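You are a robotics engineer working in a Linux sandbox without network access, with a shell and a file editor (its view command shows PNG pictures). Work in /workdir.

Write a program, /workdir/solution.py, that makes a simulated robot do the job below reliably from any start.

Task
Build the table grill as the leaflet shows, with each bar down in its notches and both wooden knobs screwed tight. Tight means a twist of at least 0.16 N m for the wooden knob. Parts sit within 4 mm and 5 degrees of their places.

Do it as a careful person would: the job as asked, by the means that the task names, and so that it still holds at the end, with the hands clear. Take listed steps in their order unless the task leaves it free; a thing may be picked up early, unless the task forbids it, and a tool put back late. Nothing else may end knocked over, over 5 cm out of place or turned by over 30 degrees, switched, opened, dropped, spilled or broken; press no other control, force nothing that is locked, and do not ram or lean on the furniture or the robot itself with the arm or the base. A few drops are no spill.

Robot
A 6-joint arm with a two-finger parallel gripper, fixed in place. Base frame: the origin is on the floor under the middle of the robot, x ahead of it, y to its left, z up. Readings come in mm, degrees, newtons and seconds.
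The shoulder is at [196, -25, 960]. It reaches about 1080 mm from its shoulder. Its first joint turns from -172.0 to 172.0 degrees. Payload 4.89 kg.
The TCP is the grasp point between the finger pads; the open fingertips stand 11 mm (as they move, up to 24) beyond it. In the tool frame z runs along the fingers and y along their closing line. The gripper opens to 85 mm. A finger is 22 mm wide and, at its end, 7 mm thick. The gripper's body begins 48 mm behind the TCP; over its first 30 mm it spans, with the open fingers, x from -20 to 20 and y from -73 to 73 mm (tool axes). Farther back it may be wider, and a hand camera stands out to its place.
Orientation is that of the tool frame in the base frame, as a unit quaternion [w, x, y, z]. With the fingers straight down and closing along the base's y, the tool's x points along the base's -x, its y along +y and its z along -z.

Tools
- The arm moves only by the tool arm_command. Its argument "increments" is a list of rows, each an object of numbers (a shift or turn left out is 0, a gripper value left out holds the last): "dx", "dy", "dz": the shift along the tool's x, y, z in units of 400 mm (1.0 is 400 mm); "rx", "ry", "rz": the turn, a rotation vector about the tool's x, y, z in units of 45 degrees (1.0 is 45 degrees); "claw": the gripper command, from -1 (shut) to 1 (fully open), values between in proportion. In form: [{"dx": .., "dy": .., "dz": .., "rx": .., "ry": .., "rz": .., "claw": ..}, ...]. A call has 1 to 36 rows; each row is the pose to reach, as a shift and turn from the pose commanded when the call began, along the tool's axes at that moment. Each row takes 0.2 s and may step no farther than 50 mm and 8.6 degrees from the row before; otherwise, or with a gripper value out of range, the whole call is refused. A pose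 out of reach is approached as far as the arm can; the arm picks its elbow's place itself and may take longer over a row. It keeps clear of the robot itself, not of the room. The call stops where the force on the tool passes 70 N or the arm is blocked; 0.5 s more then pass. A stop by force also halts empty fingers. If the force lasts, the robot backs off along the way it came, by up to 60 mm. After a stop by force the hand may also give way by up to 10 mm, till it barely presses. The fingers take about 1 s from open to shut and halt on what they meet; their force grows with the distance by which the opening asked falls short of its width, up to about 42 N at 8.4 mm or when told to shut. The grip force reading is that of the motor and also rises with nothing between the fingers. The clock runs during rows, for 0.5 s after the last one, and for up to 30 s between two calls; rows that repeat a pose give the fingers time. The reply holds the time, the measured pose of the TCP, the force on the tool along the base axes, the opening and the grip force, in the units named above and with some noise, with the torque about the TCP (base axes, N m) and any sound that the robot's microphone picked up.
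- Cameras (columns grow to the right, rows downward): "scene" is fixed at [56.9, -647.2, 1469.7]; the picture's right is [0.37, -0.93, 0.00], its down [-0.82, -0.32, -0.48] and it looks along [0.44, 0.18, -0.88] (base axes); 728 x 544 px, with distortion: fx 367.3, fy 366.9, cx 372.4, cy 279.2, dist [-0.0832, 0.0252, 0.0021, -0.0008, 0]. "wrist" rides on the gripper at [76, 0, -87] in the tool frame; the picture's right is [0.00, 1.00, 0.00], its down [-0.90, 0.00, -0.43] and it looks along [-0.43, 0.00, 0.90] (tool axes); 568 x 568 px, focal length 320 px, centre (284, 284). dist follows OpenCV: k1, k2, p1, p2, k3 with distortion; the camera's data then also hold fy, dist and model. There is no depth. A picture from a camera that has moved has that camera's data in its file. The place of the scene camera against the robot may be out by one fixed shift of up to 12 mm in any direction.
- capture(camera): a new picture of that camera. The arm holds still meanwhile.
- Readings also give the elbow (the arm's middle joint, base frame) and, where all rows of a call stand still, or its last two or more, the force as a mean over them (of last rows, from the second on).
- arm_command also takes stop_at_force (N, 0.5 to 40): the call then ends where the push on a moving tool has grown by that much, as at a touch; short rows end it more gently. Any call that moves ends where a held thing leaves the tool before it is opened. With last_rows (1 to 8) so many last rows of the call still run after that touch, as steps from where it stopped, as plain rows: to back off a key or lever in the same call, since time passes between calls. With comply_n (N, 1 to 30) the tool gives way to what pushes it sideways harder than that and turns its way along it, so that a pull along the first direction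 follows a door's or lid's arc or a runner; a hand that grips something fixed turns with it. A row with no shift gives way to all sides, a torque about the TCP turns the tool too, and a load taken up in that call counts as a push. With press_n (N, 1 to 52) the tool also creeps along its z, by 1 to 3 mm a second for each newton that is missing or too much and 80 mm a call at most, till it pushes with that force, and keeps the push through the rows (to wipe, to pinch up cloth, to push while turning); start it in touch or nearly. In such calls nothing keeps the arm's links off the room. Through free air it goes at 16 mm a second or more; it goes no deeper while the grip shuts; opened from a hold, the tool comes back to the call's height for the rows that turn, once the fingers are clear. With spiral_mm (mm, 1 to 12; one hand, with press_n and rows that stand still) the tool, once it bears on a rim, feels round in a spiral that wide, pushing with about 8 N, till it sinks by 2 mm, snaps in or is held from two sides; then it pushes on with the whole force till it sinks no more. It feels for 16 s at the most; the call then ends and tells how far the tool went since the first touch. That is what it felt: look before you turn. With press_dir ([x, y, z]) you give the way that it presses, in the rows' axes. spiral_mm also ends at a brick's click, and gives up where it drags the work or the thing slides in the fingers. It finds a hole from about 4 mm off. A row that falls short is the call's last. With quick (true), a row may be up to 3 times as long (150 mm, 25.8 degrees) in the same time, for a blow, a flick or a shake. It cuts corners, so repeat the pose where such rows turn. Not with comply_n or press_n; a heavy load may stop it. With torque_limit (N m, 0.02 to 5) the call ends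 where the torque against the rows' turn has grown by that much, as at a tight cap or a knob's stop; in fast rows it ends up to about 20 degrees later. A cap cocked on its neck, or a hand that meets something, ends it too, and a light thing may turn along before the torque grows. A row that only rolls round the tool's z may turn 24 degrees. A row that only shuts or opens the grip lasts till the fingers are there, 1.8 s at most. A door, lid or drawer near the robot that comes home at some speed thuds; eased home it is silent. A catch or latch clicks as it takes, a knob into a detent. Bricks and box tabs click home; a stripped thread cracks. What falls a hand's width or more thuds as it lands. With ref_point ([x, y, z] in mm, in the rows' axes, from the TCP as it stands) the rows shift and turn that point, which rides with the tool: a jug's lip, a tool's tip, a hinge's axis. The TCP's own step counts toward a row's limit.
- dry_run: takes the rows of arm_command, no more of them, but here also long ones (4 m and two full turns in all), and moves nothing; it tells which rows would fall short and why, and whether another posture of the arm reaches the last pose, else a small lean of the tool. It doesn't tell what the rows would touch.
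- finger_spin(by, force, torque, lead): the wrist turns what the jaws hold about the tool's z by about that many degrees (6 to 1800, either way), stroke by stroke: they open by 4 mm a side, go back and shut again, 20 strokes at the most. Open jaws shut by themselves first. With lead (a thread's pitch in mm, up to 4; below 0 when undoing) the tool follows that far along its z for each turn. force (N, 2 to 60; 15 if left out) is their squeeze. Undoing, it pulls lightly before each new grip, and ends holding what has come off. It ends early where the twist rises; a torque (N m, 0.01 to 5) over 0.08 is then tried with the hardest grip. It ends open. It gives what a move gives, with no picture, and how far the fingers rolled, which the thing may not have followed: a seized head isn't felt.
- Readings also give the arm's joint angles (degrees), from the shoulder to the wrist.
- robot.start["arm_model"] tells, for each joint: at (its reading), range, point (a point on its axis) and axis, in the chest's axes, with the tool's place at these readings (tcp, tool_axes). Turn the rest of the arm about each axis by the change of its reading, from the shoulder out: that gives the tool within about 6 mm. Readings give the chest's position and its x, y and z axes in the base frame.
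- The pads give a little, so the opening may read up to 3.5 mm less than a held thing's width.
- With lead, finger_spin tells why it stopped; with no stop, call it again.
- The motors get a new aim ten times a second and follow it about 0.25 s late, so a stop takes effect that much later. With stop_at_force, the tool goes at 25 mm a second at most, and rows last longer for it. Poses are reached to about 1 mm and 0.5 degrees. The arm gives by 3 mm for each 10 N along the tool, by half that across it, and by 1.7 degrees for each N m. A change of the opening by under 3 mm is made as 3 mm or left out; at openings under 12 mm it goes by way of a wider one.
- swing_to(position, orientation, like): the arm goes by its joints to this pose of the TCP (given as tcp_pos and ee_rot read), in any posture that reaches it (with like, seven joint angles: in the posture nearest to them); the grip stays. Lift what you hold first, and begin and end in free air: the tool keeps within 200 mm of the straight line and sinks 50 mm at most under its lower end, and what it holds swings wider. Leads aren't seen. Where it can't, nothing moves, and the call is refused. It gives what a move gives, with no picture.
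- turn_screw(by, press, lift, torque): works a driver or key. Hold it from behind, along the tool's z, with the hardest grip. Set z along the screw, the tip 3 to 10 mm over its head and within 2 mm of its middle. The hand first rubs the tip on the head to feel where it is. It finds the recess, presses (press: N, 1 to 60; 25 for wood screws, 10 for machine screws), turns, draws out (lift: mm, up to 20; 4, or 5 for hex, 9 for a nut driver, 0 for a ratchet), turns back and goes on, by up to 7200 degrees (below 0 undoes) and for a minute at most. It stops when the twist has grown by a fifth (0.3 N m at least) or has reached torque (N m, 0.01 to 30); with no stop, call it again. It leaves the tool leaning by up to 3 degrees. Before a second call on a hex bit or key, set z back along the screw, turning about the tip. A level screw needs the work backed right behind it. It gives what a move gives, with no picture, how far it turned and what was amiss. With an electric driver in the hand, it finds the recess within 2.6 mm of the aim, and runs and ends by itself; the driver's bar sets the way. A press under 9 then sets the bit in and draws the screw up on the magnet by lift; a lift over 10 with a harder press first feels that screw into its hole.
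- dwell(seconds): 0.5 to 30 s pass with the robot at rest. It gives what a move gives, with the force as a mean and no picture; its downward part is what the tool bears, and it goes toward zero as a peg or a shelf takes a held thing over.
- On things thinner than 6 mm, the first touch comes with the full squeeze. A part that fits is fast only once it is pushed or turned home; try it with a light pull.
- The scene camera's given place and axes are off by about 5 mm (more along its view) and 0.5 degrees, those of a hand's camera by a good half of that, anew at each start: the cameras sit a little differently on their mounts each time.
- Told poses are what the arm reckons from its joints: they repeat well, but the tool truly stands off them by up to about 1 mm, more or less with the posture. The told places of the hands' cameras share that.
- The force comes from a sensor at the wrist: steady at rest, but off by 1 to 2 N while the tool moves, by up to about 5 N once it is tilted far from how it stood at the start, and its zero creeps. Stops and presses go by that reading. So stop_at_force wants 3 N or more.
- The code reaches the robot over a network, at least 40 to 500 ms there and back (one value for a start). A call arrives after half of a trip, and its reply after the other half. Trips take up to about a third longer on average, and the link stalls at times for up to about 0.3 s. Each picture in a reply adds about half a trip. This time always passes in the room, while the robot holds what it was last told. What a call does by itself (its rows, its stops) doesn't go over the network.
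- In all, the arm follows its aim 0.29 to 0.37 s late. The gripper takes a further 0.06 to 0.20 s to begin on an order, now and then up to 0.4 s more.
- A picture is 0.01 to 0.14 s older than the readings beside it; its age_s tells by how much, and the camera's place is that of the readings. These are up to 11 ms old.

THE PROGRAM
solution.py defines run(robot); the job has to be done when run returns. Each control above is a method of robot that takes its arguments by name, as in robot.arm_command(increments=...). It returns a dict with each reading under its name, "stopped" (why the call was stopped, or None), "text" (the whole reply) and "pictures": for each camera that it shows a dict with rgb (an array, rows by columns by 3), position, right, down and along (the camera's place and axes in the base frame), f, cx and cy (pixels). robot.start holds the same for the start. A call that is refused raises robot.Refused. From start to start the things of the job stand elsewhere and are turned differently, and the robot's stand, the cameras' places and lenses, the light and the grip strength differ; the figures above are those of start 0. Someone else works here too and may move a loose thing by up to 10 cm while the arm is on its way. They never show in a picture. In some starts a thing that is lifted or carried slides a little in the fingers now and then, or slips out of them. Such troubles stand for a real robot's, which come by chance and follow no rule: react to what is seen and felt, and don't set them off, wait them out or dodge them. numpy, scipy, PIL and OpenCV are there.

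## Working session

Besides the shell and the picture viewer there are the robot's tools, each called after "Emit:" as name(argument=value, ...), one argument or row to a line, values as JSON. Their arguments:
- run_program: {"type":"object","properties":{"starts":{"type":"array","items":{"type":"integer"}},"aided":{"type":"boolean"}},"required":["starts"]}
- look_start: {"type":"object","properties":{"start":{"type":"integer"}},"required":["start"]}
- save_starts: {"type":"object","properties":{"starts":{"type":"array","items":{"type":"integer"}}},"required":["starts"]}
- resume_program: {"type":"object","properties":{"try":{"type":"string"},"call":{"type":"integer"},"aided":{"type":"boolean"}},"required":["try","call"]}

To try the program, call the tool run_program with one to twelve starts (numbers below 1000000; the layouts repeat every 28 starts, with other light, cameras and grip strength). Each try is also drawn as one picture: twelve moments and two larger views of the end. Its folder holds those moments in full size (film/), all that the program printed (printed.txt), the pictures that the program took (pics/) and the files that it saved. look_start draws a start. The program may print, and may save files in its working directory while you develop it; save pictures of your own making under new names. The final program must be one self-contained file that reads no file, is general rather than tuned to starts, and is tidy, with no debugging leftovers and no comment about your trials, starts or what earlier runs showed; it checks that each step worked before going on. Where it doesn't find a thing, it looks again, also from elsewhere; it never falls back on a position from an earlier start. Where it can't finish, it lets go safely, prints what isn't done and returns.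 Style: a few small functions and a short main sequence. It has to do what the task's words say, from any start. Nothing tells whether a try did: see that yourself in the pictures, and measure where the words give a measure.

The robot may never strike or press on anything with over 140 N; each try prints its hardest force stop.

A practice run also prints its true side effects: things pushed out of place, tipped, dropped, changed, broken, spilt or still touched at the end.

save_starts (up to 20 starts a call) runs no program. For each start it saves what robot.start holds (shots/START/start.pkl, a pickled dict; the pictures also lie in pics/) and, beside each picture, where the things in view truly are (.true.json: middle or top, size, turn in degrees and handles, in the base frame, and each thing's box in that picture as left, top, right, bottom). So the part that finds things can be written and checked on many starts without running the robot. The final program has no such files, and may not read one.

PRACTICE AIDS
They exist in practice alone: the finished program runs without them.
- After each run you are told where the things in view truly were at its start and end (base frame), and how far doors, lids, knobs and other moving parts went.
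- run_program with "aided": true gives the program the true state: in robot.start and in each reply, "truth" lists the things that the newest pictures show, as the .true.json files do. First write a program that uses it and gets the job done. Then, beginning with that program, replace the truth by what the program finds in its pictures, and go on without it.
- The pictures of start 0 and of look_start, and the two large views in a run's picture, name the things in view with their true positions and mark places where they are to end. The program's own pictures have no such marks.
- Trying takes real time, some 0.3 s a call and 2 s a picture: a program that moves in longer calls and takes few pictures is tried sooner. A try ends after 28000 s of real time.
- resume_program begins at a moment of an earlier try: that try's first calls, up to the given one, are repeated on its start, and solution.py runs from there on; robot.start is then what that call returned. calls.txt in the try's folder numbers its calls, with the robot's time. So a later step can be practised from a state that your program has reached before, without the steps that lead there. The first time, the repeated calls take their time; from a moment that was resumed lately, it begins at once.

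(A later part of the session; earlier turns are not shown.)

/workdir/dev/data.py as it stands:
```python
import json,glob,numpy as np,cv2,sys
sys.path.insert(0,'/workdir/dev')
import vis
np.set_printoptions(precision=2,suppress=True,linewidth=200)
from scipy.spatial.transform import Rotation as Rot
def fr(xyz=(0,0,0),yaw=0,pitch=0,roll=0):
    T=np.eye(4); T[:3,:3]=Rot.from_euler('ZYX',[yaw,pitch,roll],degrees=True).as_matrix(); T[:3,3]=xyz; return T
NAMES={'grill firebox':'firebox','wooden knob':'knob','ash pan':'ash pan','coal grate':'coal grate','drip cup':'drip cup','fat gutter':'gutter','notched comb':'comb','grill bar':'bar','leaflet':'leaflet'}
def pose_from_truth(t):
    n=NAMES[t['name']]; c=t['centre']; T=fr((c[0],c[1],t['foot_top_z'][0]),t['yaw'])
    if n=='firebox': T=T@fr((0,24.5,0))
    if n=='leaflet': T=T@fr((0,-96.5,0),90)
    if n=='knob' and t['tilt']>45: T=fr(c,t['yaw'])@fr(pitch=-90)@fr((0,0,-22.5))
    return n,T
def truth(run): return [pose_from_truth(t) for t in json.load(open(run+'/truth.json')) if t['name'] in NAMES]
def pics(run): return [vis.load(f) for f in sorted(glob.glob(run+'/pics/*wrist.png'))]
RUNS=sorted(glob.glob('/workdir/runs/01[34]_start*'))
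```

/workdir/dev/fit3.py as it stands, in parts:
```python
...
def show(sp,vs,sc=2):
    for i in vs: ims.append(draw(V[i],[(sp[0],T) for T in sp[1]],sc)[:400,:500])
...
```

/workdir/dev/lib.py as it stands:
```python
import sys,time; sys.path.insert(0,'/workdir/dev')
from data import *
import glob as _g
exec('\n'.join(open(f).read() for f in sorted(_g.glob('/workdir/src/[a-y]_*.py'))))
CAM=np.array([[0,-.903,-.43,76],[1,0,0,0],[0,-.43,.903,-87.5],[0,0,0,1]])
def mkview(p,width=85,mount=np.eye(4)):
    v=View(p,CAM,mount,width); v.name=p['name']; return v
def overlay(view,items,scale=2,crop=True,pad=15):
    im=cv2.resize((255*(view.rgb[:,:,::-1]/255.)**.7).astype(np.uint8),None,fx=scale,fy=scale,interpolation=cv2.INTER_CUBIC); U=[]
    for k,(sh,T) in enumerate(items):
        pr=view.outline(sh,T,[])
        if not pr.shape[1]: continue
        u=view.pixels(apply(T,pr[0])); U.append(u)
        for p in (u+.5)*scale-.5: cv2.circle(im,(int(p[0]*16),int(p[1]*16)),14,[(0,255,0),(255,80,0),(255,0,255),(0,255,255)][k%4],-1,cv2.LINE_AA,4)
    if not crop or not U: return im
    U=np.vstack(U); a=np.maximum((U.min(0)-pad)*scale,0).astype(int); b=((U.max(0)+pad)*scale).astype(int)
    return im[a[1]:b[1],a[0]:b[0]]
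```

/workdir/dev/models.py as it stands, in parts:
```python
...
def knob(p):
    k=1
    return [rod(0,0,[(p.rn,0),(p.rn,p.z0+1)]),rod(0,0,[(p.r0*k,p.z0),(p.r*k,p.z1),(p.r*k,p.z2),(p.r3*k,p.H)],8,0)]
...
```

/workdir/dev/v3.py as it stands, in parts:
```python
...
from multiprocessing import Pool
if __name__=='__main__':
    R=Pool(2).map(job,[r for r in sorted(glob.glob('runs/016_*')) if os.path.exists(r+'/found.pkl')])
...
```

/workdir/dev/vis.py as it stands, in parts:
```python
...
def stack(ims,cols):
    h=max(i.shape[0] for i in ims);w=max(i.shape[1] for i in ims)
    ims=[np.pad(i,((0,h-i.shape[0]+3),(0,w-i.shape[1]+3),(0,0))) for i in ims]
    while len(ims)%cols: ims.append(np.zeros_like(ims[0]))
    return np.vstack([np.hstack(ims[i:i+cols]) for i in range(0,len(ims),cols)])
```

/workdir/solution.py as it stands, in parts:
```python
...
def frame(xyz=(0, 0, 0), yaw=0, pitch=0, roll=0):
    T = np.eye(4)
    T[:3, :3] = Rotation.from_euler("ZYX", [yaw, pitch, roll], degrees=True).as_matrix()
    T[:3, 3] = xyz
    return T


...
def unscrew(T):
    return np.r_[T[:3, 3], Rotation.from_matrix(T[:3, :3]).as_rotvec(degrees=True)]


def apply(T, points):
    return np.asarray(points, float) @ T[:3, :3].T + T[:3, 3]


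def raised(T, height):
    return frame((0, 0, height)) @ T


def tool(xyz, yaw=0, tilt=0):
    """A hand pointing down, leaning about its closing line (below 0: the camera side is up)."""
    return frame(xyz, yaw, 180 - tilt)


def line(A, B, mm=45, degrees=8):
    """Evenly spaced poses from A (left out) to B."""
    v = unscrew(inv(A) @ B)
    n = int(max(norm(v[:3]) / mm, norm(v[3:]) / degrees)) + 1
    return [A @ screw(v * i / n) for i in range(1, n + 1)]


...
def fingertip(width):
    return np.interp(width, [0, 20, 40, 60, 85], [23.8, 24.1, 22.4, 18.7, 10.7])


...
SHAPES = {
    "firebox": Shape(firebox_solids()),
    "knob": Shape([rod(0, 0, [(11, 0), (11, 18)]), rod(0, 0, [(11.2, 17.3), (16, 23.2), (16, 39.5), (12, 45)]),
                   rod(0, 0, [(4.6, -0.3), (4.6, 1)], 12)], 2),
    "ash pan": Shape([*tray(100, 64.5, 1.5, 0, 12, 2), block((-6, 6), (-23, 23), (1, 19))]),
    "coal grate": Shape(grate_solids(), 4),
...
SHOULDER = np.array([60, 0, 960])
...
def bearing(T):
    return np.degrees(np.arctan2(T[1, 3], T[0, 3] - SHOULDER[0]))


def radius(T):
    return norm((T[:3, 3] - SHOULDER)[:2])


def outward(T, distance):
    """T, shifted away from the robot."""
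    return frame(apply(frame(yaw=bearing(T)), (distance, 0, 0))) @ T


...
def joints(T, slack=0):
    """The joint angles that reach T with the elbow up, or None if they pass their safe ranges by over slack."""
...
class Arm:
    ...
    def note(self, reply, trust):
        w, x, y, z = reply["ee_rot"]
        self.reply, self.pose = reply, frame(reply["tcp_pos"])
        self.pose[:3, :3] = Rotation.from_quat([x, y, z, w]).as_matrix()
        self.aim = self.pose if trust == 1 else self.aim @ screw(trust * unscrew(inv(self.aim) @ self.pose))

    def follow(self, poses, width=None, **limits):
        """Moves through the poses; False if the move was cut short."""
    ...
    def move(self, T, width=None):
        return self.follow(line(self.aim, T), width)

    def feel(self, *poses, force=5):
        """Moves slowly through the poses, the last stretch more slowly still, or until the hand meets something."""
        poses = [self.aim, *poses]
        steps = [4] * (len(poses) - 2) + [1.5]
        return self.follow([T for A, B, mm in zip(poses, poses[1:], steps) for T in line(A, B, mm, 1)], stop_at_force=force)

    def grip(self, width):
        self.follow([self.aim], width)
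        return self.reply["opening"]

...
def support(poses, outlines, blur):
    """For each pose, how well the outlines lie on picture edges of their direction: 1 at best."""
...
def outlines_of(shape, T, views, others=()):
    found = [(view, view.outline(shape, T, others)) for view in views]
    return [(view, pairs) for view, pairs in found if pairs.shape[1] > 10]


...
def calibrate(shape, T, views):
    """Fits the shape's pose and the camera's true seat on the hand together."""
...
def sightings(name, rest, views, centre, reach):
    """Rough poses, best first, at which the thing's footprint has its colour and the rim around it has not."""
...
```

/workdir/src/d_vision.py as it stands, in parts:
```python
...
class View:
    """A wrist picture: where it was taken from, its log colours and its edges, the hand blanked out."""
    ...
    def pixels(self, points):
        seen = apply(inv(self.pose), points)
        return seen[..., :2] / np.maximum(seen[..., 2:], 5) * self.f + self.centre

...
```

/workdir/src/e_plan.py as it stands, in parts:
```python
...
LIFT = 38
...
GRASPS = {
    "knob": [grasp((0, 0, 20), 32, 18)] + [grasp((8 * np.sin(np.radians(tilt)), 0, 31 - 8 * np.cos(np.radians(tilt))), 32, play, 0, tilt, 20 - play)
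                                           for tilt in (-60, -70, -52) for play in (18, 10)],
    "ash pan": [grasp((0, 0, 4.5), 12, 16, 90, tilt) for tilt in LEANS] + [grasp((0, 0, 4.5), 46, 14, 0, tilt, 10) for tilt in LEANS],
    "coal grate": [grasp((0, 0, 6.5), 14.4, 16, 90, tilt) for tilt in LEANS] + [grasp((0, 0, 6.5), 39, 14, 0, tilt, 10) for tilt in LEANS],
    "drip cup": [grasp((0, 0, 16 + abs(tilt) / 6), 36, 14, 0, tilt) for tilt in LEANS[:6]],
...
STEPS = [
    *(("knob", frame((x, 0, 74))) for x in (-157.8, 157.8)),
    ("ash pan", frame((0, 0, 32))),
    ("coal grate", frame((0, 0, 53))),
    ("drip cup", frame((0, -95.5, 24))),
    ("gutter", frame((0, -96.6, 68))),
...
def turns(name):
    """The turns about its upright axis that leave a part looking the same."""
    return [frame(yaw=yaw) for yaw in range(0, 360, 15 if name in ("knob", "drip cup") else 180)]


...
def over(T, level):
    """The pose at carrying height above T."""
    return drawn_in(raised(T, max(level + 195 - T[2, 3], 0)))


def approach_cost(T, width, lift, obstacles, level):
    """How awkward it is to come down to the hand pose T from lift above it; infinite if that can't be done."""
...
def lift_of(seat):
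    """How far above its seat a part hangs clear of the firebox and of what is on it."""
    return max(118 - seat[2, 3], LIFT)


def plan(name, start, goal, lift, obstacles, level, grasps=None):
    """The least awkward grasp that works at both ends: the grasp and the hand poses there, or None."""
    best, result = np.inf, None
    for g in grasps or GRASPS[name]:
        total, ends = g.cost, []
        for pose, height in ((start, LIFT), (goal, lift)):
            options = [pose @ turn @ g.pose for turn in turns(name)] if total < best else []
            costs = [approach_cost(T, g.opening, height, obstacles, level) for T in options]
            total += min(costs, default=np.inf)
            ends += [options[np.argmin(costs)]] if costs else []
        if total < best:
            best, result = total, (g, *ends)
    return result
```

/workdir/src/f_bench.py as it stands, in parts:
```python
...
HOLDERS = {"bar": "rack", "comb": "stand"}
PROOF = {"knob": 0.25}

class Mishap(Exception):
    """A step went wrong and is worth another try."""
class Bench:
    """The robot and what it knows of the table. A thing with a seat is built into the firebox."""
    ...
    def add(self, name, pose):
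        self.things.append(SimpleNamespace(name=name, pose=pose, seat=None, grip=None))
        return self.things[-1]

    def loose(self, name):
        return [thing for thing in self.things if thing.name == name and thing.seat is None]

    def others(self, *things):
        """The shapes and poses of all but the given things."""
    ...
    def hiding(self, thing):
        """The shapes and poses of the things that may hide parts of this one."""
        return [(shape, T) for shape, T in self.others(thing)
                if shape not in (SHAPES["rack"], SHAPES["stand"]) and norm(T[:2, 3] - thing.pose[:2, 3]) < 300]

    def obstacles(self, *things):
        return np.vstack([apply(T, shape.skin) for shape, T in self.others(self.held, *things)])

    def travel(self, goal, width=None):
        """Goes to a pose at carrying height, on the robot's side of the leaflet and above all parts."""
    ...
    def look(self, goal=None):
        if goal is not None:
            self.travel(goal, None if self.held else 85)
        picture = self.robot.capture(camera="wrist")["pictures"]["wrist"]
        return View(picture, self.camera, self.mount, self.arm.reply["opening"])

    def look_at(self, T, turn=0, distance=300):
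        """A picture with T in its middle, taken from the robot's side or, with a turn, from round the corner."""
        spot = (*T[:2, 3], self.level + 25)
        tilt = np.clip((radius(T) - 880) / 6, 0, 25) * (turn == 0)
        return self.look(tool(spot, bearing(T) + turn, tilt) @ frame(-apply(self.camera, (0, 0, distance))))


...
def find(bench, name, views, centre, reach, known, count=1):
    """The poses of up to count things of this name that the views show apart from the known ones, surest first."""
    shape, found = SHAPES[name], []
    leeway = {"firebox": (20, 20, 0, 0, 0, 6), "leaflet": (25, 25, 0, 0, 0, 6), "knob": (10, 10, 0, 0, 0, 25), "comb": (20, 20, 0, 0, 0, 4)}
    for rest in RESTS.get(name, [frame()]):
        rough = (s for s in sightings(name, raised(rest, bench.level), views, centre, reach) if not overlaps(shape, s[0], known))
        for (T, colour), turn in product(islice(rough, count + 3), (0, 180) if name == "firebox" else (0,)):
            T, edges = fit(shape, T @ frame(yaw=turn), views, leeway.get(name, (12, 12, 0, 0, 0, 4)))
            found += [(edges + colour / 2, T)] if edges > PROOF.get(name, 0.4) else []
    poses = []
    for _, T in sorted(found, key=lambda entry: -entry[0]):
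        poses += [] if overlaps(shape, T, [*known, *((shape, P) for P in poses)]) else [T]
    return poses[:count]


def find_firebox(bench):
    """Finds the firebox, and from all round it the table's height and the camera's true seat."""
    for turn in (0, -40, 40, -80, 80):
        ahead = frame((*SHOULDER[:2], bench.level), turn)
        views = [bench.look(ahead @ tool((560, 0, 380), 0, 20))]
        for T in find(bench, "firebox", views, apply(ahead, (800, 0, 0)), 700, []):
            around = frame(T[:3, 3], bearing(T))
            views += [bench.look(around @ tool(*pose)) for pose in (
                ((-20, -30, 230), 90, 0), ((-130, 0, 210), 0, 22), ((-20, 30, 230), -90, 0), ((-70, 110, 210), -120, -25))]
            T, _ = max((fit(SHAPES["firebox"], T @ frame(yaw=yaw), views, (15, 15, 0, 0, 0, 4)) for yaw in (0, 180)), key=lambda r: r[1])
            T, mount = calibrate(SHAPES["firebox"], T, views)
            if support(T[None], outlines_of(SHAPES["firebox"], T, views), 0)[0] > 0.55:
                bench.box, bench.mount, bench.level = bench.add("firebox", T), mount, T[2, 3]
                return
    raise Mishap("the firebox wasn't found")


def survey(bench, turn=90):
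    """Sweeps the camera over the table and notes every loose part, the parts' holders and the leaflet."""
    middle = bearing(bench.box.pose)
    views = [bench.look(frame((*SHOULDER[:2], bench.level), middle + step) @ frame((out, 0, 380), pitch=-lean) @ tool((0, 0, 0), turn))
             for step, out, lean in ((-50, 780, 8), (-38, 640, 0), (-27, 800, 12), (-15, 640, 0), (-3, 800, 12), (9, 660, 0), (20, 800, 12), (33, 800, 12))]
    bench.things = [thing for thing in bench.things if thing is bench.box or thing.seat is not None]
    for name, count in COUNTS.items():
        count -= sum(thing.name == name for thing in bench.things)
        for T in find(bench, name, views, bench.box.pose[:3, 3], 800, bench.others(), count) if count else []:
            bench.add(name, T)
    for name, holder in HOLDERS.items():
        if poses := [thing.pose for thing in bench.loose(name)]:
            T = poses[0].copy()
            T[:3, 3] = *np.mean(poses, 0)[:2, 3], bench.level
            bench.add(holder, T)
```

View /workdir/dev/t.png

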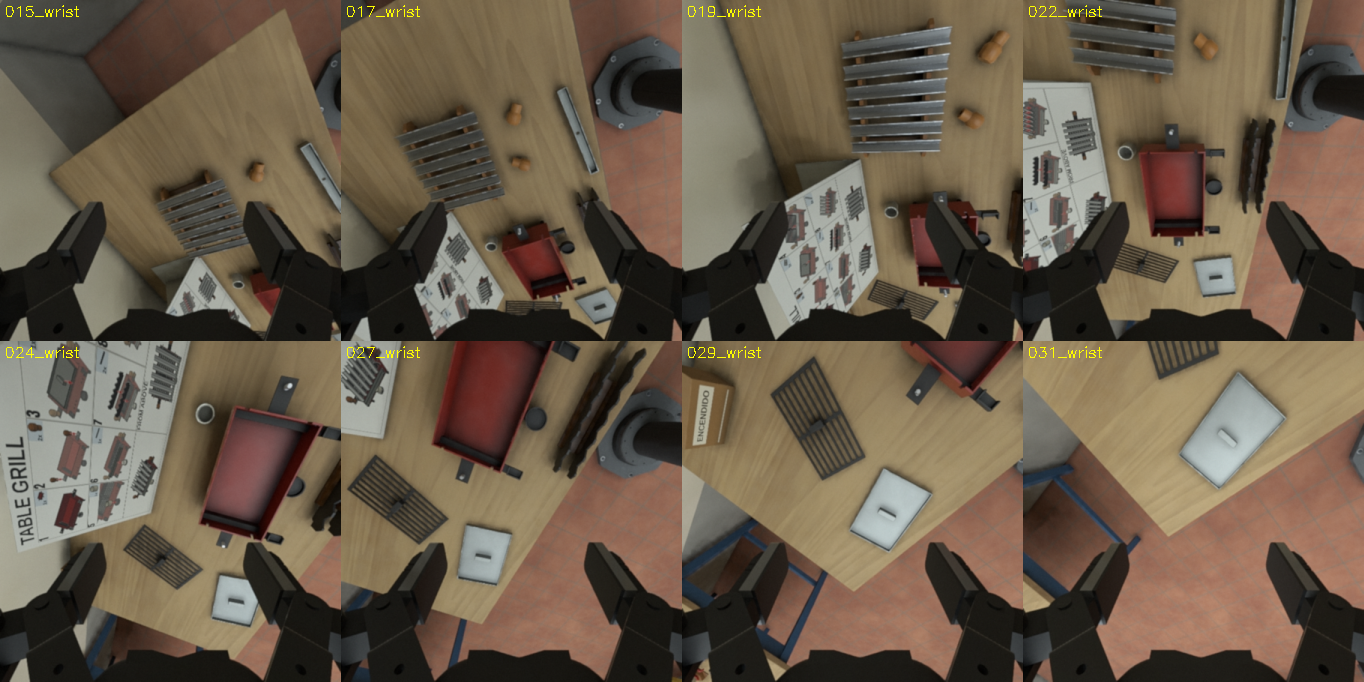

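```bash
cd /workdir; cat > dev/sub.py <<'E'
def sub(f,a,b):
    f='/workdir/src/'+f if '/' not in f else f
    s=open(f).read(); assert a in s,(f,a); open(f,'w').write(s.replace(a,b,1))
def cut(f,a,b,new):
    f='/workdir/src/'+f if '/' not in f else f
    s=open(f).read(); i=s.index(a); j=s.index(b,i) if b else len(s); open(f,'w').write(s[:i]+new+s[j:])
E
python3 - <<'E'
import sys; sys.path.insert(0,'dev')
from sub import *
f='f_bench.py'
sub(f,'PROOF = {"knob": 0.25}','PROOF = {"firebox": 0.55, "leaflet": 0.6, "ash pan": 0.55, "coal grate": 0.55, "gutter": 0.55, "bar": 0.5, "comb": 0.42, "knob": 0.42, "drip cup": 0.55}')
sub(f,'islice(rough, count + 3)','islice(rough, count + 6)')
sub(f,'PROOF.get(name, 0.4)','PROOF[name]')
cut(f,'def find_firebox','def survey','''def find_firebox(bench):
    """Finds the firebox, and from all round it the table's height and the camera's true seat."""
    shape = SHAPES["firebox"]
    for turn in (0, -30, 30):
        ahead = frame((*SHOULDER[:2], bench.level), turn)
        views = [bench.look(ahead @ tool((560, 0, 380), 0, 20))]
        for T, colour in sightings("firebox", frame((0, 0, bench.level)), views, apply(ahead, (800, 0, 0)), 600)[:1]:
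            if colour > 0.4:
                views += [bench.look(frame(T[:3, 3], bearing(T)) @ tool(*pose)) for pose in (
                    ((-20, -30, 270), 90, 0), ((-130, 0, 210), 0, 22), ((-20, 30, 270), -90, 0), ((-90, 110, 230), -120, -25))]
                T, _ = max((fit(shape, T @ frame(yaw=yaw), views, (25, 25, 0, 0, 0, 8)) for yaw in (0, 180)), key=lambda found: found[1])
                T, mount = calibrate(shape, T, views)
                if support(T[None], outlines_of(shape, T, views), 0)[0] > PROOF["firebox"]:
                    bench.box, bench.mount, bench.level = bench.add("firebox", T), mount, T[2, 3]
                    return
    raise Mishap("the firebox wasn't found")


''')
sub(f,'''    bench.things = [thing for thing in bench.things if thing is bench.box''','''    views.insert(4, None)
    bench.things = [thing for thing in bench.things if thing is bench.box''')
cut(f,'def survey','    bench.things = [thing for','''def survey(bench, side=1):
    """Sweeps the camera over the table and notes every loose part, the parts' holders and the leaflet."""
    middle = frame((*SHOULDER[:2], bench.level), bearing(bench.box.pose))
    views = [bench.look(middle @ tool((480, 0, 330), 0, 15))]
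    views += [bench.look(middle @ frame(yaw=step - 9 + 9 * side) @ frame((out, 0, 380), pitch=(640 - out) / 14) @ tool((0, 0, 0), 90 * side))
              for step, out in ((-44, 780), (-34, 640), (-24, 800), (-12, 640), (0, 800), (12, 660), (22, 800), (33, 800))]
''')
open('src/f_bench.py','a').write('''

def locate(bench, name):
    """The next loose part of this name, seen from nearby. If it isn't where it was, the table is searched anew."""
    for side in (1, -1, 1):
        for thing in sorted(bench.loose(name), key=lambda thing: norm(thing.pose[:2, 3] - bench.box.pose[:2, 3]))[:1]:
            views = [bench.look_at(thing.pose)]
            for T in find(bench, name, views, thing.pose[:3, 3], 300, bench.hiding(thing)):
                if norm(T[:3, 3] - thing.pose[:3, 3]) < 8:
                    thing.pose = T
                    return thing
        survey(bench, side)
    raise Mishap(f"no {name} was found")


def see_firebox(bench, views):
    """Updates the firebox's pose from the views, or from new ones if it has been moved."""
    box = bench.box
    T, edges = fit(SHAPES["firebox"], box.pose, views, (4, 4, 0.3, 0, 0, 1.5), others=bench.hiding(box))
    if edges < 0.45:
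        raise Mishap("the firebox has moved")
    box.pose = T
''')
e='e_plan.py'
cut(e,'def plan(',None,'''def plan(name, start, goal, lift, obstacles, level, twists=(0,)):
    """The least awkward grasp that works at both ends and the hand poses there, or None.
    With a twist, the jaws come askew and turn the part as they close."""
    best, result = np.inf, None
    for g in GRASPS[name]:
        total, ends = g.cost, []
        for pose, height, skews in ((start, LIFT, twists), (goal, lift, (0,))):
            options = [pose @ turn @ frame(yaw=skew) @ g.pose for turn in turns(name) for skew in skews] if total < best else []
            costs = [approach_cost(T, g.opening, height, obstacles, level) for T in options]
            total += min(costs, default=np.inf)
            ends += [options[np.argmin(costs)]] if costs else []
        if total < best:
            best, result = total, (g, *ends)
    return result
''')
E
cat > src/g_hands.py <<'E'

# ---------------------------------------------------------------- handling

NUDGES = [(0, 0), (0, 0), (1.3, 0), (-1.3, 0), (0, 1.3), (0, -1.3)]


def reach_for(bench, thing, g, T):
    """Comes down to the hand pose T, put right by a last look at the thing, and shuts the jaws on it."""
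    arm = bench.arm
    bench.travel(over(T, bench.level), g.opening)
    arm.move(raised(T, LIFT))
    leeway = (4, 4, 0.5, 0, 0, 8 if thing.name == "knob" else 2)
    pose, edges = fit(SHAPES[thing.name], thing.pose, [bench.look()], leeway, others=bench.hiding(thing))
    if edges < 0.25:
        raise Mishap(f"the {thing.name} has moved")
    T, thing.pose = pose @ inv(thing.pose) @ T, pose
    if not arm.feel(raised(T, LIFT - 5), raised(T, 5), T):
        raise Mishap(f"the hand met something above the {thing.name}")
    if abs(arm.grip(0) + 1 - g.width) > 3.5:
        raise Mishap(f"the jaws missed the {thing.name}")


def take(bench, thing, g, T):
    reach_for(bench, thing, g, T)
    arm = bench.arm
    bench.held, thing.grip, thing.seat = thing, inv(g.pose), None
    arm.follow([*line(arm.aim, raised(arm.aim, LIFT), 10), *line(raised(arm.aim, LIFT), over(arm.aim, bench.level))])


def see_grip(bench, g, view):
    """Updates where the held part sits in the jaws."""
    thing = bench.held
    if bench.arm.reply["opening"] < g.width - 3.8:
        bench.held = None
        raise Mishap(f"the {thing.name} has slipped out")
    axes = view.tcp @ frame((0, 0, fingertip(g.width) - 8))
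    T, _ = fit(SHAPES[thing.name], view.tcp @ thing.grip, [view], (5, 0.3, 5, 0.5, 5, 0.5), axes)
    thing.grip = inv(view.tcp) @ T


def put(bench, g, seat):
    """Lowers the held part into its seat by sight and feel, and lets go once it is all the way down."""
    arm, thing, lift = bench.arm, bench.held, lift_of(seat)
    T = bench.box.pose @ seat @ inv(thing.grip)
    bench.travel(over(T, bench.level))
    for nudge in NUDGES:
        arm.move(raised(T, lift))
        view = bench.look()
        see_grip(bench, g, view)
        see_firebox(bench, [view])
        T = bench.box.pose @ frame((*nudge, 0)) @ seat @ inv(thing.grip)
        arm.feel(raised(T, lift - 4), raised(T, 14), raised(T, -5))
        if arm.pose[2, 3] < T[2, 3] + 2:
            arm.grip(g.opening)
            bench.held, thing.seat = None, seat
            arm.follow(line(arm.aim, raised(arm.aim, LIFT), 10))
            return
    raise Mishap(f"the {thing.name} won't go down")


def misfit(bench, thing, views):
    """How far the views show a built-in part from its seat (mm, degrees), and how sure that is."""
    shape, goal = SHAPES[thing.name], bench.box.pose @ thing.seat
    T, edges = fit(shape, goal, views, (4, 4, 4, 3, 3, 3), others=bench.hiding(thing))
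    off = unscrew(inv(frame(shape.middle)) @ inv(goal) @ T @ frame(shape.middle))
    return off, edges


def tighten(bench, knob):
    """Screws down a knob that stands on its stud, and proves the twist."""
    arm, g = bench.arm, GRASPS["knob"][0]
    knob.pose = bench.box.pose @ knob.seat
    options = [knob.pose @ turn @ g.pose for turn in turns("knob")]
    T = min(options, key=lambda T: approach_cost(T, g.opening, LIFT, bench.obstacles(knob), bench.level))
    reach_for(bench, knob, g, T)
    for _ in range(6):
        reply = bench.robot.finger_spin(by=1080, force=20, lead=1.25, torque=0.25)
        arm.note(reply, 1)
        if "torque asked for" in reply["text"]:
            break
    arm.grip(0)
    arm.follow([arm.aim @ frame(yaw=k) for k in range(2, 40, 2)], torque_limit=0.25)
    twist = arm.reply["moment"][2]
    arm.grip(g.opening)
    knob.seat = frame((knob.seat[0, 3], 0, 66))
    arm.follow(line(arm.aim, raised(arm.aim, LIFT), 10))


def in_reach(box):
    """Whether the hand can work upright at every seat that needs it."""
    spots = [(x, 0, 150) for x in (-158, 158)] + [(0, y, 170) for y in (-96, 50)]
    return all(joints(tool(spot, bearing(box)), 0) is not None for spot in apply(box, spots))


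def draw_firebox(bench):
    """If seats are out of reach, slides the firebox nearer by its wall, where the table is free for that."""
    box, arm, g = bench.box, bench.arm, GRASPS["firebox"][0]
    if in_reach(outward(box.pose, 3)):
        return
    near = np.vstack([apply(T, shape.points) for shape, T in bench.others(*(t for t in bench.things if t is box or t.seat is not None))])
    outline = apply(box.pose, SHAPES["firebox"].points[::3])[:, :2]
    for length, turn in product(range(10, 160, 5), (0, 15, -15, 30, -30, 45, -45)):
        shift = apply(frame(yaw=bearing(box.pose) + turn), (-length, 0, 0))
        if in_reach(outward(frame(shift) @ box.pose, 8)) and all(
                cdist(outline + share * shift[:2], near[:, :2]).min() > 14 for share in (0.25, 0.5, 0.75, 1)):
            break
    else:
        return
    options = [box.pose @ frame(yaw=yaw) @ g.pose @ frame(yaw=flip) for yaw in (0, 180) for flip in (0, 180)]
    T = min(options, key=lambda T: radius(T) + approach_cost(T, g.opening, LIFT, bench.obstacles(), bench.level))
    reach_for(bench, box, g, T)
    start = arm.aim
    arm.follow(line(start, frame(shift) @ start, 5), stop_at_force=25)
    box.pose = frame((*(arm.aim - start)[:2, 3], 0)) @ box.pose
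    arm.grip(g.opening)
    arm.move(over(arm.aim, bench.level))
    box.pose, _ = fit(SHAPES["firebox"], box.pose, [bench.look_at(box.pose)], (15, 15, 0, 0, 0, 8), others=bench.hiding(box))


def build_in(bench, name, seat):
    arm = bench.arm
    draw_firebox(bench)
    thing = locate(bench, name)
    way = plan(name, thing.pose, bench.box.pose @ seat, lift_of(seat), bench.obstacles(thing), bench.level)
    if way is None:
        raise Mishap(f"no way to move the {name}")
    g, start, goal = way
    take(bench, thing, g, start)
    put(bench, g, inv(bench.box.pose) @ goal @ inv(g.pose))
    misfit(bench, thing, [bench.look()])
    if name == "knob":
        arm.move(over(arm.aim, bench.level))
        tighten(bench, thing)
    arm.move(over(arm.aim, bench.level))
    view = bench.look_at(bench.box.pose)
    see_firebox(bench, [view])
    misfit(bench, thing, [view])
E
cat > src/z_main.py <<'E'


def run(robot):
    bench = Bench(robot)
    find_firebox(bench)
    survey(bench)
    for name, seat in STEPS:
        build_in(bench, name, seat)
E
cat > dev/log.py <<'E'

# ---- dev logging
import time as _time, pickle as _pickle, json as _json
np.set_printoptions(precision=1,suppress=True,linewidth=200)
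_f=open('log.txt','w',buffering=1); _S=SimpleNamespace(n=0,t=0,truth=[],depth=0,bench=None,pic=0,states={})
_NAMES={'grill firebox':'firebox','wooden knob':'knob','fat gutter':'gutter','notched comb':'comb','grill bar':'bar'}
def _log(*a): print(f'{_S.n:3d} {_S.t:4.0f}',*a,file=_f)
def _nm(sh): return next((k for k,v in SHAPES.items() if v is sh),'?')
def _true(name,T):
    c=apply(T,SHAPES[name].middle); L=[t for t in _S.truth if _NAMES.get(t['name'],t['name'])==name]
    if not L: return ''
    t=min(L,key=lambda t:norm(c-t['centre'])); return f"true{np.array(t['centre'])-c} tilt{t['tilt']}"
class _R:
    def __init__(s,r): s.r=r; s.start=r.start; s.Refused=r.Refused
    def __getattr__(s,k):
        fn=getattr(s.r,k)
        def call(**a):
            r=fn(**a); _S.n+=1; _S.t=r.get('time',_S.t)
            if k=='capture':
                _S.truth=r.get('truth',[])
                if _S.bench: _S.states[_S.n]=dict(width=_S.bench.arm.reply['opening'],box=None if _S.bench.box is None else _S.bench.box.pose,things=[(t.name,t.pose,t.seat,t.grip if t is _S.bench.held else None) for t in _S.bench.things],mount=_S.bench.mount,camera=_S.bench.camera,level=_S.bench.level,truth=_S.truth,at=r['pictures']['wrist']['position']); _pickle.dump(_S.states,open('states.pkl','wb'))
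            else:
                extra={x:v for x,v in a.items() if x!='increments'}
                odd=[l for l in r['text'].split('\n') if any(w in l for w in('sound','reach','heard','left the'))]
                if extra or r['stopped'] or odd or (k=='arm_command' and len(a['increments'])==2): _log('   ',k[:6],*(f'{x[:6]}={v}' for x,v in extra.items()),np.array(r['tcp_pos']),'F',np.array(r['wrist_force']),'Mz',r['moment'][2],'w',r['opening'],(r['stopped'] or '')[:60],*[o[:200] for o in odd],r['text'].split('\n')[0][:160] if k!='arm_command' else '')
            return r
        return call
_fit=fit
def fit(shape,T,views,leeway,axes=None,others=()):
    P,e=_fit(shape,T,views,leeway,axes,others)
    if not _S.depth:
        A=frame(apply(T,shape.middle)) if axes is None else axes
        _log('  fit',_nm(shape),f'{e:.2f}',unscrew(inv(A)@P@inv(T)@A),'hand' if axes is not None else '',_true(_nm(shape),P))
    return P,e
def _wrap(name,quiet=False,show=None):
    fn=globals()[name]
    def w(*a,**k):
        if not show: _log(name,*[x if isinstance(x,str) else getattr(x,'name','') for x in a[1:]])
        _S.depth+=quiet; t=_time.process_time()
        try: r=fn(*a,**k)
        except Mishap as m:
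            if not getattr(m,'told',0): m.told=1; _log('!! MISHAP',name,m)
            raise
        finally: _S.depth-=quiet
        if show and not _S.depth: _log(name,show(r,*a),f'cpu{_time.process_time()-t:.0f}')
        return r
    globals()[name]=w
_lean=lambda T:'%.0f'%np.degrees(np.arccos(-T[2,2]*.99999))
_wrap('find',True,lambda r,b,n,*a:n+' '+' '.join(_true(n,T) for T in r))
_wrap('survey',True,lambda r,b,*a:' '.join(t.name[:4]+str(t.pose[:2,3].round().astype(int)) for t in b.things))
_wrap('plan',False,lambda r,n,*a:f'{n} none' if r is None else f'{n} w{r[0].width} at{r[0].pose[:3,3]} lean {_lean(r[1])}>{_lean(r[2])} q6 {joints(r[1])[5]:.0f}>{joints(r[2])[5]:.0f} goal z {r[2][2,3]:.1f}')
for _n in _WRAP if '_WRAP' in globals() else ('build_in','put','tighten','reach_for','draw_firebox','locate','see_firebox','see_grip'):
    if _n in globals() and _n not in('see_firebox','see_grip','draw_firebox'): _wrap(_n)
_init=Bench.__init__
def _i(s,r): _init(s,r); _S.bench=s
Bench.__init__=_i
_run=run
def run(robot):
    try: _run(_R(robot))
    finally: _log('END cpu',round(_time.process_time()))
E
cat > dev/mk.sh <<'E'
cd /workdir; cat src/*.py dev/log.py > solution.py; cd /tmp && python3 -c "import sys; sys.path.insert(0,'/workdir'); import solution"
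E
sh dev/mk.sh
```

```text
(no output)
```

Emit:
run_program(
  starts=[10,18],
  aided=true,
)

```text
start 10: the program crashed; ended at 314 s after 70 calls; force stops 0; side effects: none; picture: runs/017_start10/film.png
truly, at the start (base frame, mm): grill firebox middle [731.0, 100.0, 793.0], turned -90.0 degrees; ash pan middle [618.0, 436.0, 759.0], turned 122.0 degrees; coal grate middle [834.0, 425.0, 760.0], turned -76.0 degrees; notched comb middle [530.0, 166.0, 781.0], turned -83.0 degrees; notched comb middle [568.0, 170.0, 781.0], turned -83.0 degrees; grill bar middle [758.0, -126.0, 791.0], turned -92.0 degrees; grill bar middle [757.0, -164.0, 791.0], turned -92.0 degrees; grill bar middle [756.0, -202.0, 791.0], turned -92.0 degrees; grill bar middle [755.0, -240.0, 791.0], turned -92.0 degrees; grill bar middle [753.0, -278.0, 791.0], turned -92.0 degrees; grill bar middle [752.0, -316.0, 791.0], turned -92.0 degrees; drip cup middle [560.0, -19.0, 765.0], turned -170.0 degrees; fat gutter middle [553.0, -234.0, 759.0], turned 87.0 degrees; wooden knob middle [907.0, -313.0, 766.0], turned 136.0 degrees; wooden knob middle [619.0, -129.0, 766.0], turned 63.0 degrees; comb stand middle [549.0, 168.0, 758.0], turned -83.0 degrees
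truly, at the end (base frame, mm): grill firebox middle [730.0, 100.0, 793.0], turned -90.0 degrees; ash pan middle [618.0, 436.0, 759.0], turned 122.0 degrees; coal grate middle [834.0, 425.0, 760.0], turned -76.0 degrees; notched comb middle [530.0, 166.0, 781.0], turned -83.0 degrees; notched comb middle [568.0, 170.0, 781.0], turned -83.0 degrees; grill bar middle [758.0, -126.0, 791.0], turned -92.0 degrees; grill bar middle [757.0, -164.0, 791.0], turned -92.0 degrees; grill bar middle [756.0, -202.0, 791.0], turned -92.0 degrees; grill bar middle [755.0, -240.0, 791.0], turned -92.0 degrees; grill bar middle [753.0, -278.0, 791.0], turned -92.0 degrees; grill bar middle [752.0, -316.0, 791.0], turned -92.0 degrees; drip cup middle [560.0, -19.0, 765.0], turned -170.0 degrees; fat gutter middle [553.0, -234.0, 759.0], turned 87.0 degrees; wooden knob middle [907.0, -313.0, 766.0], turned 136.0 degrees; wooden knob middle [755.0, 258.0, 839.0], turned -44.0 degrees; bar rack middle [755.0, -221.0, 775.0], turned -92.0 degrees
Traceback (most recent call last):
  File "solution.py", line 955, in run
    try: _run(_R(robot))
         ~~~~^^^^^^^^^^^
  File "solution.py", line 896, in run
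    build_in(bench, name, seat)
    ~~~~~~~~^^^^^^^^^^^^^^^^^^^
  File "solution.py", line 936, in w
    try: r=fn(*a,**k)
           ~~^^^^^^^^
  File "solution.py", line 877, in build_in
    raise Mishap(f"no way to move the {name}")
<run_path>.Mishap: no way to move the knob

start 18: the program crashed; ended at 139 s after 55 calls; force stops 0; side effects: grill knob0 is still touched; picture: runs/017_start18/film.png
truly, at the start (base frame, mm): grill firebox middle [946.0, 160.0, 793.0], turned -101.0 degrees; ash pan middle [726.0, 498.0, 759.0], turned -85.0 degrees; coal grate middle [955.0, 520.0, 760.0], turned 123.0 degrees; notched comb middle [697.0, 145.0, 781.0], turned -106.0 degrees; notched comb middle [733.0, 135.0, 781.0], turned -106.0 degrees; grill bar middle [918.0, -74.0, 791.0], turned -90.0 degrees; grill bar middle [918.0, -112.0, 791.0], turned -90.0 degrees; grill bar middle [918.0, -150.0, 791.0], turned -90.0 degrees; grill bar middle [918.0, -188.0, 791.0], turned -90.0 degrees; grill bar middle [918.0, -226.0, 791.0], turned -90.0 degrees; grill bar middle [918.0, -264.0, 791.0], turned -90.0 degrees; drip cup middle [766.0, -53.0, 765.0], turned -84.0 degrees; fat gutter middle [677.0, -126.0, 759.0], turned -87.0 degrees; wooden knob middle [771.0, -125.0, 766.0], turned -54.0 degrees; wooden knob middle [765.0, -234.0, 766.0], turned 87.0 degrees; comb stand middle [715.0, 140.0, 758.0], turned -106.0 degrees
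truly, at the end (base frame, mm): grill firebox middle [946.0, 160.0, 793.0], turned -101.0 degrees; ash pan middle [726.0, 498.0, 759.0], turned -85.0 degrees; coal grate middle [955.0, 520.0, 760.0], turned 123.0 degrees; notched comb middle [697.0, 145.0, 781.0], turned -106.0 degrees; notched comb middle [733.0, 135.0, 781.0], turned -106.0 degrees; grill bar middle [918.0, -74.0, 791.0], turned -90.0 degrees; grill bar middle [918.0, -112.0, 791.0], turned -90.0 degrees; grill bar middle [918.0, -150.0, 791.0], turned -90.0 degrees; grill bar middle [918.0, -188.0, 791.0], turned -90.0 degrees; grill bar middle [918.0, -226.0, 791.0], turned -90.0 degrees; grill bar middle [918.0, -264.0, 791.0], turned -90.0 degrees; drip cup middle [766.0, -53.0, 765.0], turned -84.0 degrees; fat gutter middle [677.0, -126.0, 759.0], turned -87.0 degrees; wooden knob middle [941.0, 1.0, 855.0], turned 99.0 degrees; wooden knob middle [765.0, -234.0, 766.0], turned 87.0 degrees; bar rack middle [918.0, -169.0, 775.0], turned -90.0 degrees
Traceback (most recent call last):
  File "solution.py", line 955, in run
    try: _run(_R(robot))
         ~~~~^^^^^^^^^^^
  File "solution.py", line 896, in run
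    build_in(bench, name, seat)
    ~~~~~~~~^^^^^^^^^^^^^^^^^^^
  File "solution.py", line 936, in w
    try: r=fn(*a,**k)
           ~~^^^^^^^^
  File "solution.py", line 880, in build_in
    put(bench, g, inv(bench.box.pose) @ goal @ inv(g.pose))
    ~~~^^^^^^^^^^^^^^^^^^^^^^^^^^^^^^^^^^^^^^^^^^^^^^^^^^^^
  File "solution.py", line 936, in w
    try: r=fn(*a,**k)
           ~~^^^^^^^^
  File "solution.py", line 809, in put
    raise Mishap(f"the {thing.name} won't go down")
<run_path>.Mishap: the knob won't go down
```

```bash
cd /workdir; cut -c1-230 runs/017_start10/log.txt; cut -c1-200 runs/017_start18/log.txt
```

```text
 10   18   fit firebox 0.60 [ 0.7 -7.6 -0.   0.  -0.   6.2]  true[-48.9  -0.9 -10. ] tilt0
 10   18   fit firebox 0.71 [  0.5 -12.6  -0.    0.    0.    6.1]  true[ -0.3  -0.9 -10. ] tilt0
 28   46 survey fire[755 101] leaf[946  -8] ash [618 436] coal[834 426] gutt[ 554 -233] bar[ 752 -315] bar[ 756 -201] bar[ 753 -277] bar[ 754 -239] bar[ 757 -163] bar[ 758 -125] comb[530 166] comb[567 171] knob[ 628 -108] knob[ 89
 28   46 build_in knob 
 28   46 locate knob
 30   73 find knob true[-0.  -1.1 -0.5] tilt90 cpu0
 30   73 plan knob w32 at[11.9  0.  40.3] lean 38>52 q6 -111>30 goal z 864.7 cpu1
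 30   73 reach_for knob  
 33   80   fit knob 0.59 [ 0.4  1.1 -0.5  0.  -0.  -0.3]  true[-0.4 -2.3  0. ] tilt90
 34   84     arm_co stop_a=5 [ 611.4 -142.6  777.5] F [-0.2  0.5  0.3] Mz -0.01 w 50.4  
 35   86     arm_co [ 611.3 -142.6  777.7] F [-0.2  0.3  0.7] Mz -0.03 w 31.9  
 36   88 put  
 38   94     arm_co [762.7 250.2 908.1] F [ 0.4 -1.7  0.5] Mz -0.12 w 31.9  
 39   94   fit knob 0.76 [-0.   0.4  0.8  0.4  2.8  0. ] hand true[ 1.6 -1.5  3.4] tilt0
 39   94   fit firebox 0.82 [ 0.1 -0.2  0.3 -0.  -0.  -0.1]  true[  0.4  -0.6 -10.8] tilt0
 40  100     arm_co stop_a=5 [762.7 249.8 869.1] F [ 0.1 -1.6  0.4] Mz -0.14 w 31.9 stopped in row 21: the force on the tool changed by as much  
 41  101     arm_co [763.4 249.  910.3] F [ 0.5 -1.8  0. ] Mz -0.12 w 31.9  
 42  101   fit knob 0.82 [ 0.9  0.3 -1.3 -0.2 -0.3  0.3] hand true[ 1.5 -1.5  1.3] tilt3
 42  101   fit firebox 0.82 [-0.   0.   0.   0.  -0.  -0.1]  true[  0.4  -0.6 -10.8] tilt0
 43  105     arm_co stop_a=5 [763.  249.5 869.4] F [-0.6 -0.4  1. ] Mz -0.11 w 31.9 stopped in row 18: the force on the tool changed by as much  
 44  106     arm_co [762.5 249.4 909. ] F [ 0.5 -1.6  0.2] Mz -0.11 w 31.9  
 45  106   fit knob 0.82 [ 0.1  0.2 -0.5  0.2 -0.8 -0.3] hand true[ 0.8 -1.7  1.2] tilt3
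 45  106   fit firebox 0.82 [ 0.3 -0.2  0.   0.  -0.   0. ]  true[  0.1  -0.4 -10.8] tilt0
 46  111     arm_co stop_a=5 [762.6 248.7 869.1] F [0.2 0.7 1.5] Mz -0.18 w 31.9 stopped in row 18: the force on the tool changed by as much  
 47  112     arm_co [762.9 247.5 908.1] F [ 0.4 -1.7  0.3] Mz -0.13 w 31.9  
 48  112   fit knob 0.82 [ 0.   0.1 -0.2 -0.3 -0.3 -0.3] hand true[ 0.6 -1.9  0.7] tilt2
 48  112   fit firebox 0.83 [-0.2  0.2  0.   0.  -0.   0. ]  true[  0.3  -0.6 -10.8] tilt0
 49  118     arm_co stop_a=5 [762.2 249.9 862.2] F [ 0.2 -1.4  1.4] Mz -0.1 w 31.9 stopped in row 22: the force on the tool changed by as much  
 50  119     arm_co [762.2 249.9 862.2] F [ 0.2 -1.5  0.7] Mz -0.11 w 50.4  
 52  121   fit knob 0.89 [-1.6  1.6 -2.7  1.5  1.8  0. ]  true[ 0.5 -1.9  1.5] tilt0
 53  123 tighten knob
 53  123 reach_for knob  
 55  129     arm_co [755.2 258.1 905.9] F [-0.3  1.1  0.4] Mz 0.0 w 50.4  
 56  129   fit knob 0.73 [-0.5  1.1 -0.4 -0.  -0.   6.9]  true[-0.6 -1.4 -0.8] tilt0
 57  134     arm_co stop_a=5 [755.  259.2 867.7] F [-0.3  0.6  1. ] Mz 0.01 w 50.4  
 58  136     arm_co [754.7 259.2 867.2] F [-0.5  0.4  1.1] Mz 0.02 w 31.7  
 59  206     finger by=1080 force=20 lead=1.25 torque=0.25 [754.  258.  865.5] F [-1.1  0.5  0.4] Mz 0.0 w 46.4  time: 205.9
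 60  272     finger by=1080 force=20 lead=1.25 torque=0.25 [754.3 258.  863.8] F [-0.4  0.3 -0.6] Mz -0.01 w 47.3  time: 272.1
 61  298     finger by=1080 force=20 lead=1.25 torque=0.25 [754.5 258.1 863.7] F [-0.2  0.4 -0.1] Mz 0.0 w 46.4 the twist at the wrist rose to the torque asked for time: 298.5
 62  300     arm_co [754.5 258.1 863.8] F [-0.1  0.4  0.1] Mz 0.0 w 31.9  
 63  301     arm_co torque=0.25 [754.5 258.1 863.8] F [-0.1  1.  -0.5] Mz -0.31 w 31.9 stopped in row 3: the torque grew by the amount asked; the c 
 64  303     arm_co [754.5 258.1 863.8] F [-0.4  0.8 -0.5] Mz 0.0 w 50.4  
 66  306     arm_co [754.8 258.1 945.4] F [ 0.1  0.6 -0.5] Mz -0.02 w 50.4  
 68  309   fit firebox 0.78 [-0.3  0.6 -0.  -0.   0.   0.2]  true[ -0.3  -1.2 -10.8] tilt0
 68  309   fit knob 0.59 [ 1.8  3.8 -1.7  1.2  0.4  3.1]  true[-1.1 -4.9  1.6] tilt0
 68  309 build_in knob 
 68  309 locate knob
 70  313 find knob true[ 0.4 -1.4 -0.5] tilt90 cpu1
 70  313 plan knob none cpu0
 70  313 !! MISHAP build_in no way to move the knob
 70  313 END cpu 27
 10   20   fit firebox 0.40 [35.1 -9.3 -0.   0.   0.  -5.3]  true[-45.3   9.8 -10. ] tilt0
 10   20   fit firebox 0.39 [34.3 -3.3 -0.  -0.   0.  -4.1]  true[  3.9  -1.3 -10. ] tilt0
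 28   52 survey fire[970 155] ash [727 497] coal[956 519] gutt[ 677 -125] bar[ 918 -227] bar[918 -75] bar[ 918 -264] bar[ 918 -189] bar[ 918 -151] bar[ 918 -113] comb[697 146] comb[733 135] knob[ 784 
 28   52 build_in knob 
 28   52 locate knob
 30   77 find knob true[ 0.  -0.6  1.2] tilt90 cpu1
 30   77 plan knob w32 at[13.1  0.  38.5] lean 30>60 q6 37>-85 goal z 861.4 cpu1
 30   77 reach_for knob  
 33   84   fit knob 0.63 [ 0.5 -0.5  0.1  0.   0.   0.5]  true[-0.5 -0.1  1.1] tilt90
 34   88     arm_co stop_a=5 [ 762.4 -111.6  778.1] F [1.4 1.5 0.2] Mz -0.14 w 50.3  
 35   90     arm_co [ 762.4 -111.6  778.2] F [1.4 1.5 0.4] Mz -0.15 w 31.6  
 36   92 put  
 38  100     arm_co [938.1  13.2 905.2] F [1.1 2.6 1.2] Mz -0.17 w 31.6  
 39  100   fit knob 0.75 [-2.1  0.2  1.3 -0.4 -0.6 -0.4] hand true[-0.7  0.4  3.5] tilt0
 39  100   fit firebox 0.76 [ 0.9 -0.  -0.   0.  -0.   0.1]  true[-49.   10.2  -8.8] tilt0
 40  105     arm_co stop_a=5 [938.6  13.1 867.5] F [0.6 2.5 0.9] Mz -0.22 w 31.6 stopped in row 18: the force on the tool changed by as much  
 41  106     arm_co [939.4  13.4 907.5] F [1.7 2.3 1. ] Mz -0.25 w 31.6  
 42  106   fit knob 0.72 [ 0.7  0.1  0.7 -0.5  4.3  0.1] hand true[-1.2  3.   2.8] tilt1
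 42  106   fit firebox 0.72 [ 0.4  0.  -0.   0.  -0.  -0.1]  true[-49.3  10.2  -8.8] tilt0
 43  112     arm_co stop_a=5 [939.   13.8 870.5] F [1.7 1.7 2.1] Mz -0.18 w 31.6 stopped in row 22: the force on the tool changed by as much  
 44  113     arm_co [939.   14.3 908.7] F [0.3 2.2 0.8] Mz -0.09 w 31.6  
 45  113   fit knob 0.71 [ 0.5  0.1 -2.  -0.2 -4.2  0.1] hand true[-0.6 -0.   1.5] tilt4
 45  113   fit firebox 0.86 [ 0.4 -0.3 -0.2  0.  -0.  -0.3]  true[-49.7  10.5  -8.6] tilt0
 46  119     arm_co stop_a=5 [938.8  13.5 868.1] F [-1.4  1.5  2.7] Mz -0.26 w 31.6 stopped in row 20: the force on the tool changed by as much  
 47  120     arm_co [939.8  14.2 906.2] F [1.5 2.2 0.7] Mz -0.25 w 31.6  
 48  120   fit knob 0.74 [-0.7 -0.   0.7  0.   0.1  0. ] hand true[-0.5  0.3  1.9] tilt1
 48  120   fit firebox 0.79 [-0.6  0.3  0.   0.   0.   0.3]  true[-49.1  10.2  -8.7] tilt0
 49  125     arm_co stop_a=5 [938.7  12.5 868.2] F [0.8 2.9 1.9] Mz -0.2 w 31.6 stopped in row 17: the force on the tool changed by as much  
 50  126     arm_co [939.1  11.7 907.3] F [1.8 2.  1. ] Mz -0.27 w 31.6  
 51  126   fit knob 0.72 [-0.2 -0.1  1.8 -0.4  4.2 -0.3] hand true[-1.1  3.1  3.5] tilt1
 51  126   fit firebox 0.73 [-0. -0. -0.  0.  0.  0.]  true[-49.1  10.2  -8.7] tilt0
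 52  132     arm_co stop_a=5 [938.2  13.8 870.4] F [2.6 2.1 2.7] Mz -0.29 w 31.6 stopped in row 22: the force on the tool changed by as much  
 53  133     arm_co [937.2  14.8 909.6] F [1.4 2.6 0.9] Mz -0.22 w 31.6  
 54  133   fit knob 0.68 [ 0.3  0.1 -1.8 -0.2 -4.3 -0.2] hand true[0.2 0.6 2.4] tilt4
 54  133   fit firebox 0.88 [ 0.1 -0.  -0.2  0.  -0.  -0.1]  true[-49.2  10.2  -8.4] tilt0
 55  138     arm_co stop_a=5 [939.5  13.6 869.1] F [2.1 2.8 2.7] Mz -0.26 w 31.6 stopped in row 20: the force on the tool changed by as much  
 55  138 !! MISHAP put the knob won't go down
 55  138 END cpu 24
```

```bash
cd /workdir; cat > dev/ov.py <<'E'
# usage: ov.py scale cols run:call[:names][:full] ...   overlays the state known after that capture
from lib import *
import pickle
def load(run,call):
    run=run if '/' in run else 'runs/'+run
    S=pickle.load(open(run+'/states.pkl','rb')); s=S[call]
    f=min(glob.glob(run+'/pics/*wrist.json'),key=lambda f:(round(norm(np.array(json.load(open(f))['position'])-s['at']),3),abs(int(f.split('/')[-1].split('_')[0])-call*1.3)))
    v=View(vis.load(f[:-5]),s['camera'],s['mount'],s['width']); v.name=f
    nxt=S[min([k for k in S if k>call],default=call)]
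    return v,s,nxt
if __name__=='__main__':
    ims=[]
    for a in sys.argv[3:]:
        run,call,*rest=a.split(':'); v,s,nxt=load(run,int(call)); names=rest[0].split(',') if rest else []
        items=[]
        for i,(n,T,seat,grip) in enumerate(s['things']):
            if n.split()[-1] not in names: continue
            if i<len(nxt['things']) and nxt['things'][i][0]==n:
                if grip is not None and nxt['things'][i][3] is not None: grip=nxt['things'][i][3]
                if grip is None and seat is None and nxt['things'][i][2] is None and nxt['things'][i][3] is None: T=nxt['things'][i][1]
            items.append((SHAPES[n],v.tcp@grip if grip is not None else nxt['box']@seat if seat is not None else T))
        im=overlay(v,items,float(sys.argv[1]),crop=len(rest)==1 and bool(items)); cv2.putText(im,f'{run[9:]}:{call}',(4,16),0,.5,(0,255,255),1); ims.append(im)
    cv2.imwrite('dev/t.png',vis.stack(ims,int(sys.argv[2])))
E
python3 dev/ov.py 1.2 2 017_start10:39:knob,firebox:f 017_start10:52:knob,firebox:f; cp dev/t.png dev/t2.png; python3 - <<'E'
import sys; sys.path.insert(0,'dev')
from ov import *
ims=[]
for run,c in (('017_start10',39),('017_start10',42),('017_start18',39),('017_start18',42)):
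    v,s,n=load(run,c); g=[t[3] for t in n['things'] if t[3] is not None][0]
    ims.append(overlay(v,[(SHAPES['knob'],v.tcp@g)],3))
for run,c in (('017_start10',39),('017_start10',42),('017_start18',39),('017_start18',42)):
    v,s,n=load(run,c); g=[t[3] for t in n['things'] if t[3] is not None][0]
    u=v.pixels(apply(v.tcp@g,SHAPES['knob'].points)); a=(u.min(0)-15).astype(int); b=(u.max(0)+15).astype(int)
    ims.append(cv2.resize((255*(v.rgb[a[1]:b[1],a[0]:b[0],::-1]/255)**.7).astype(np.uint8),None,fx=3,fy=3,interpolation=cv2.INTER_CUBIC))
cv2.imwrite('dev/t.png',vis.stack(ims,4))
E
```

```text
(no output)
```

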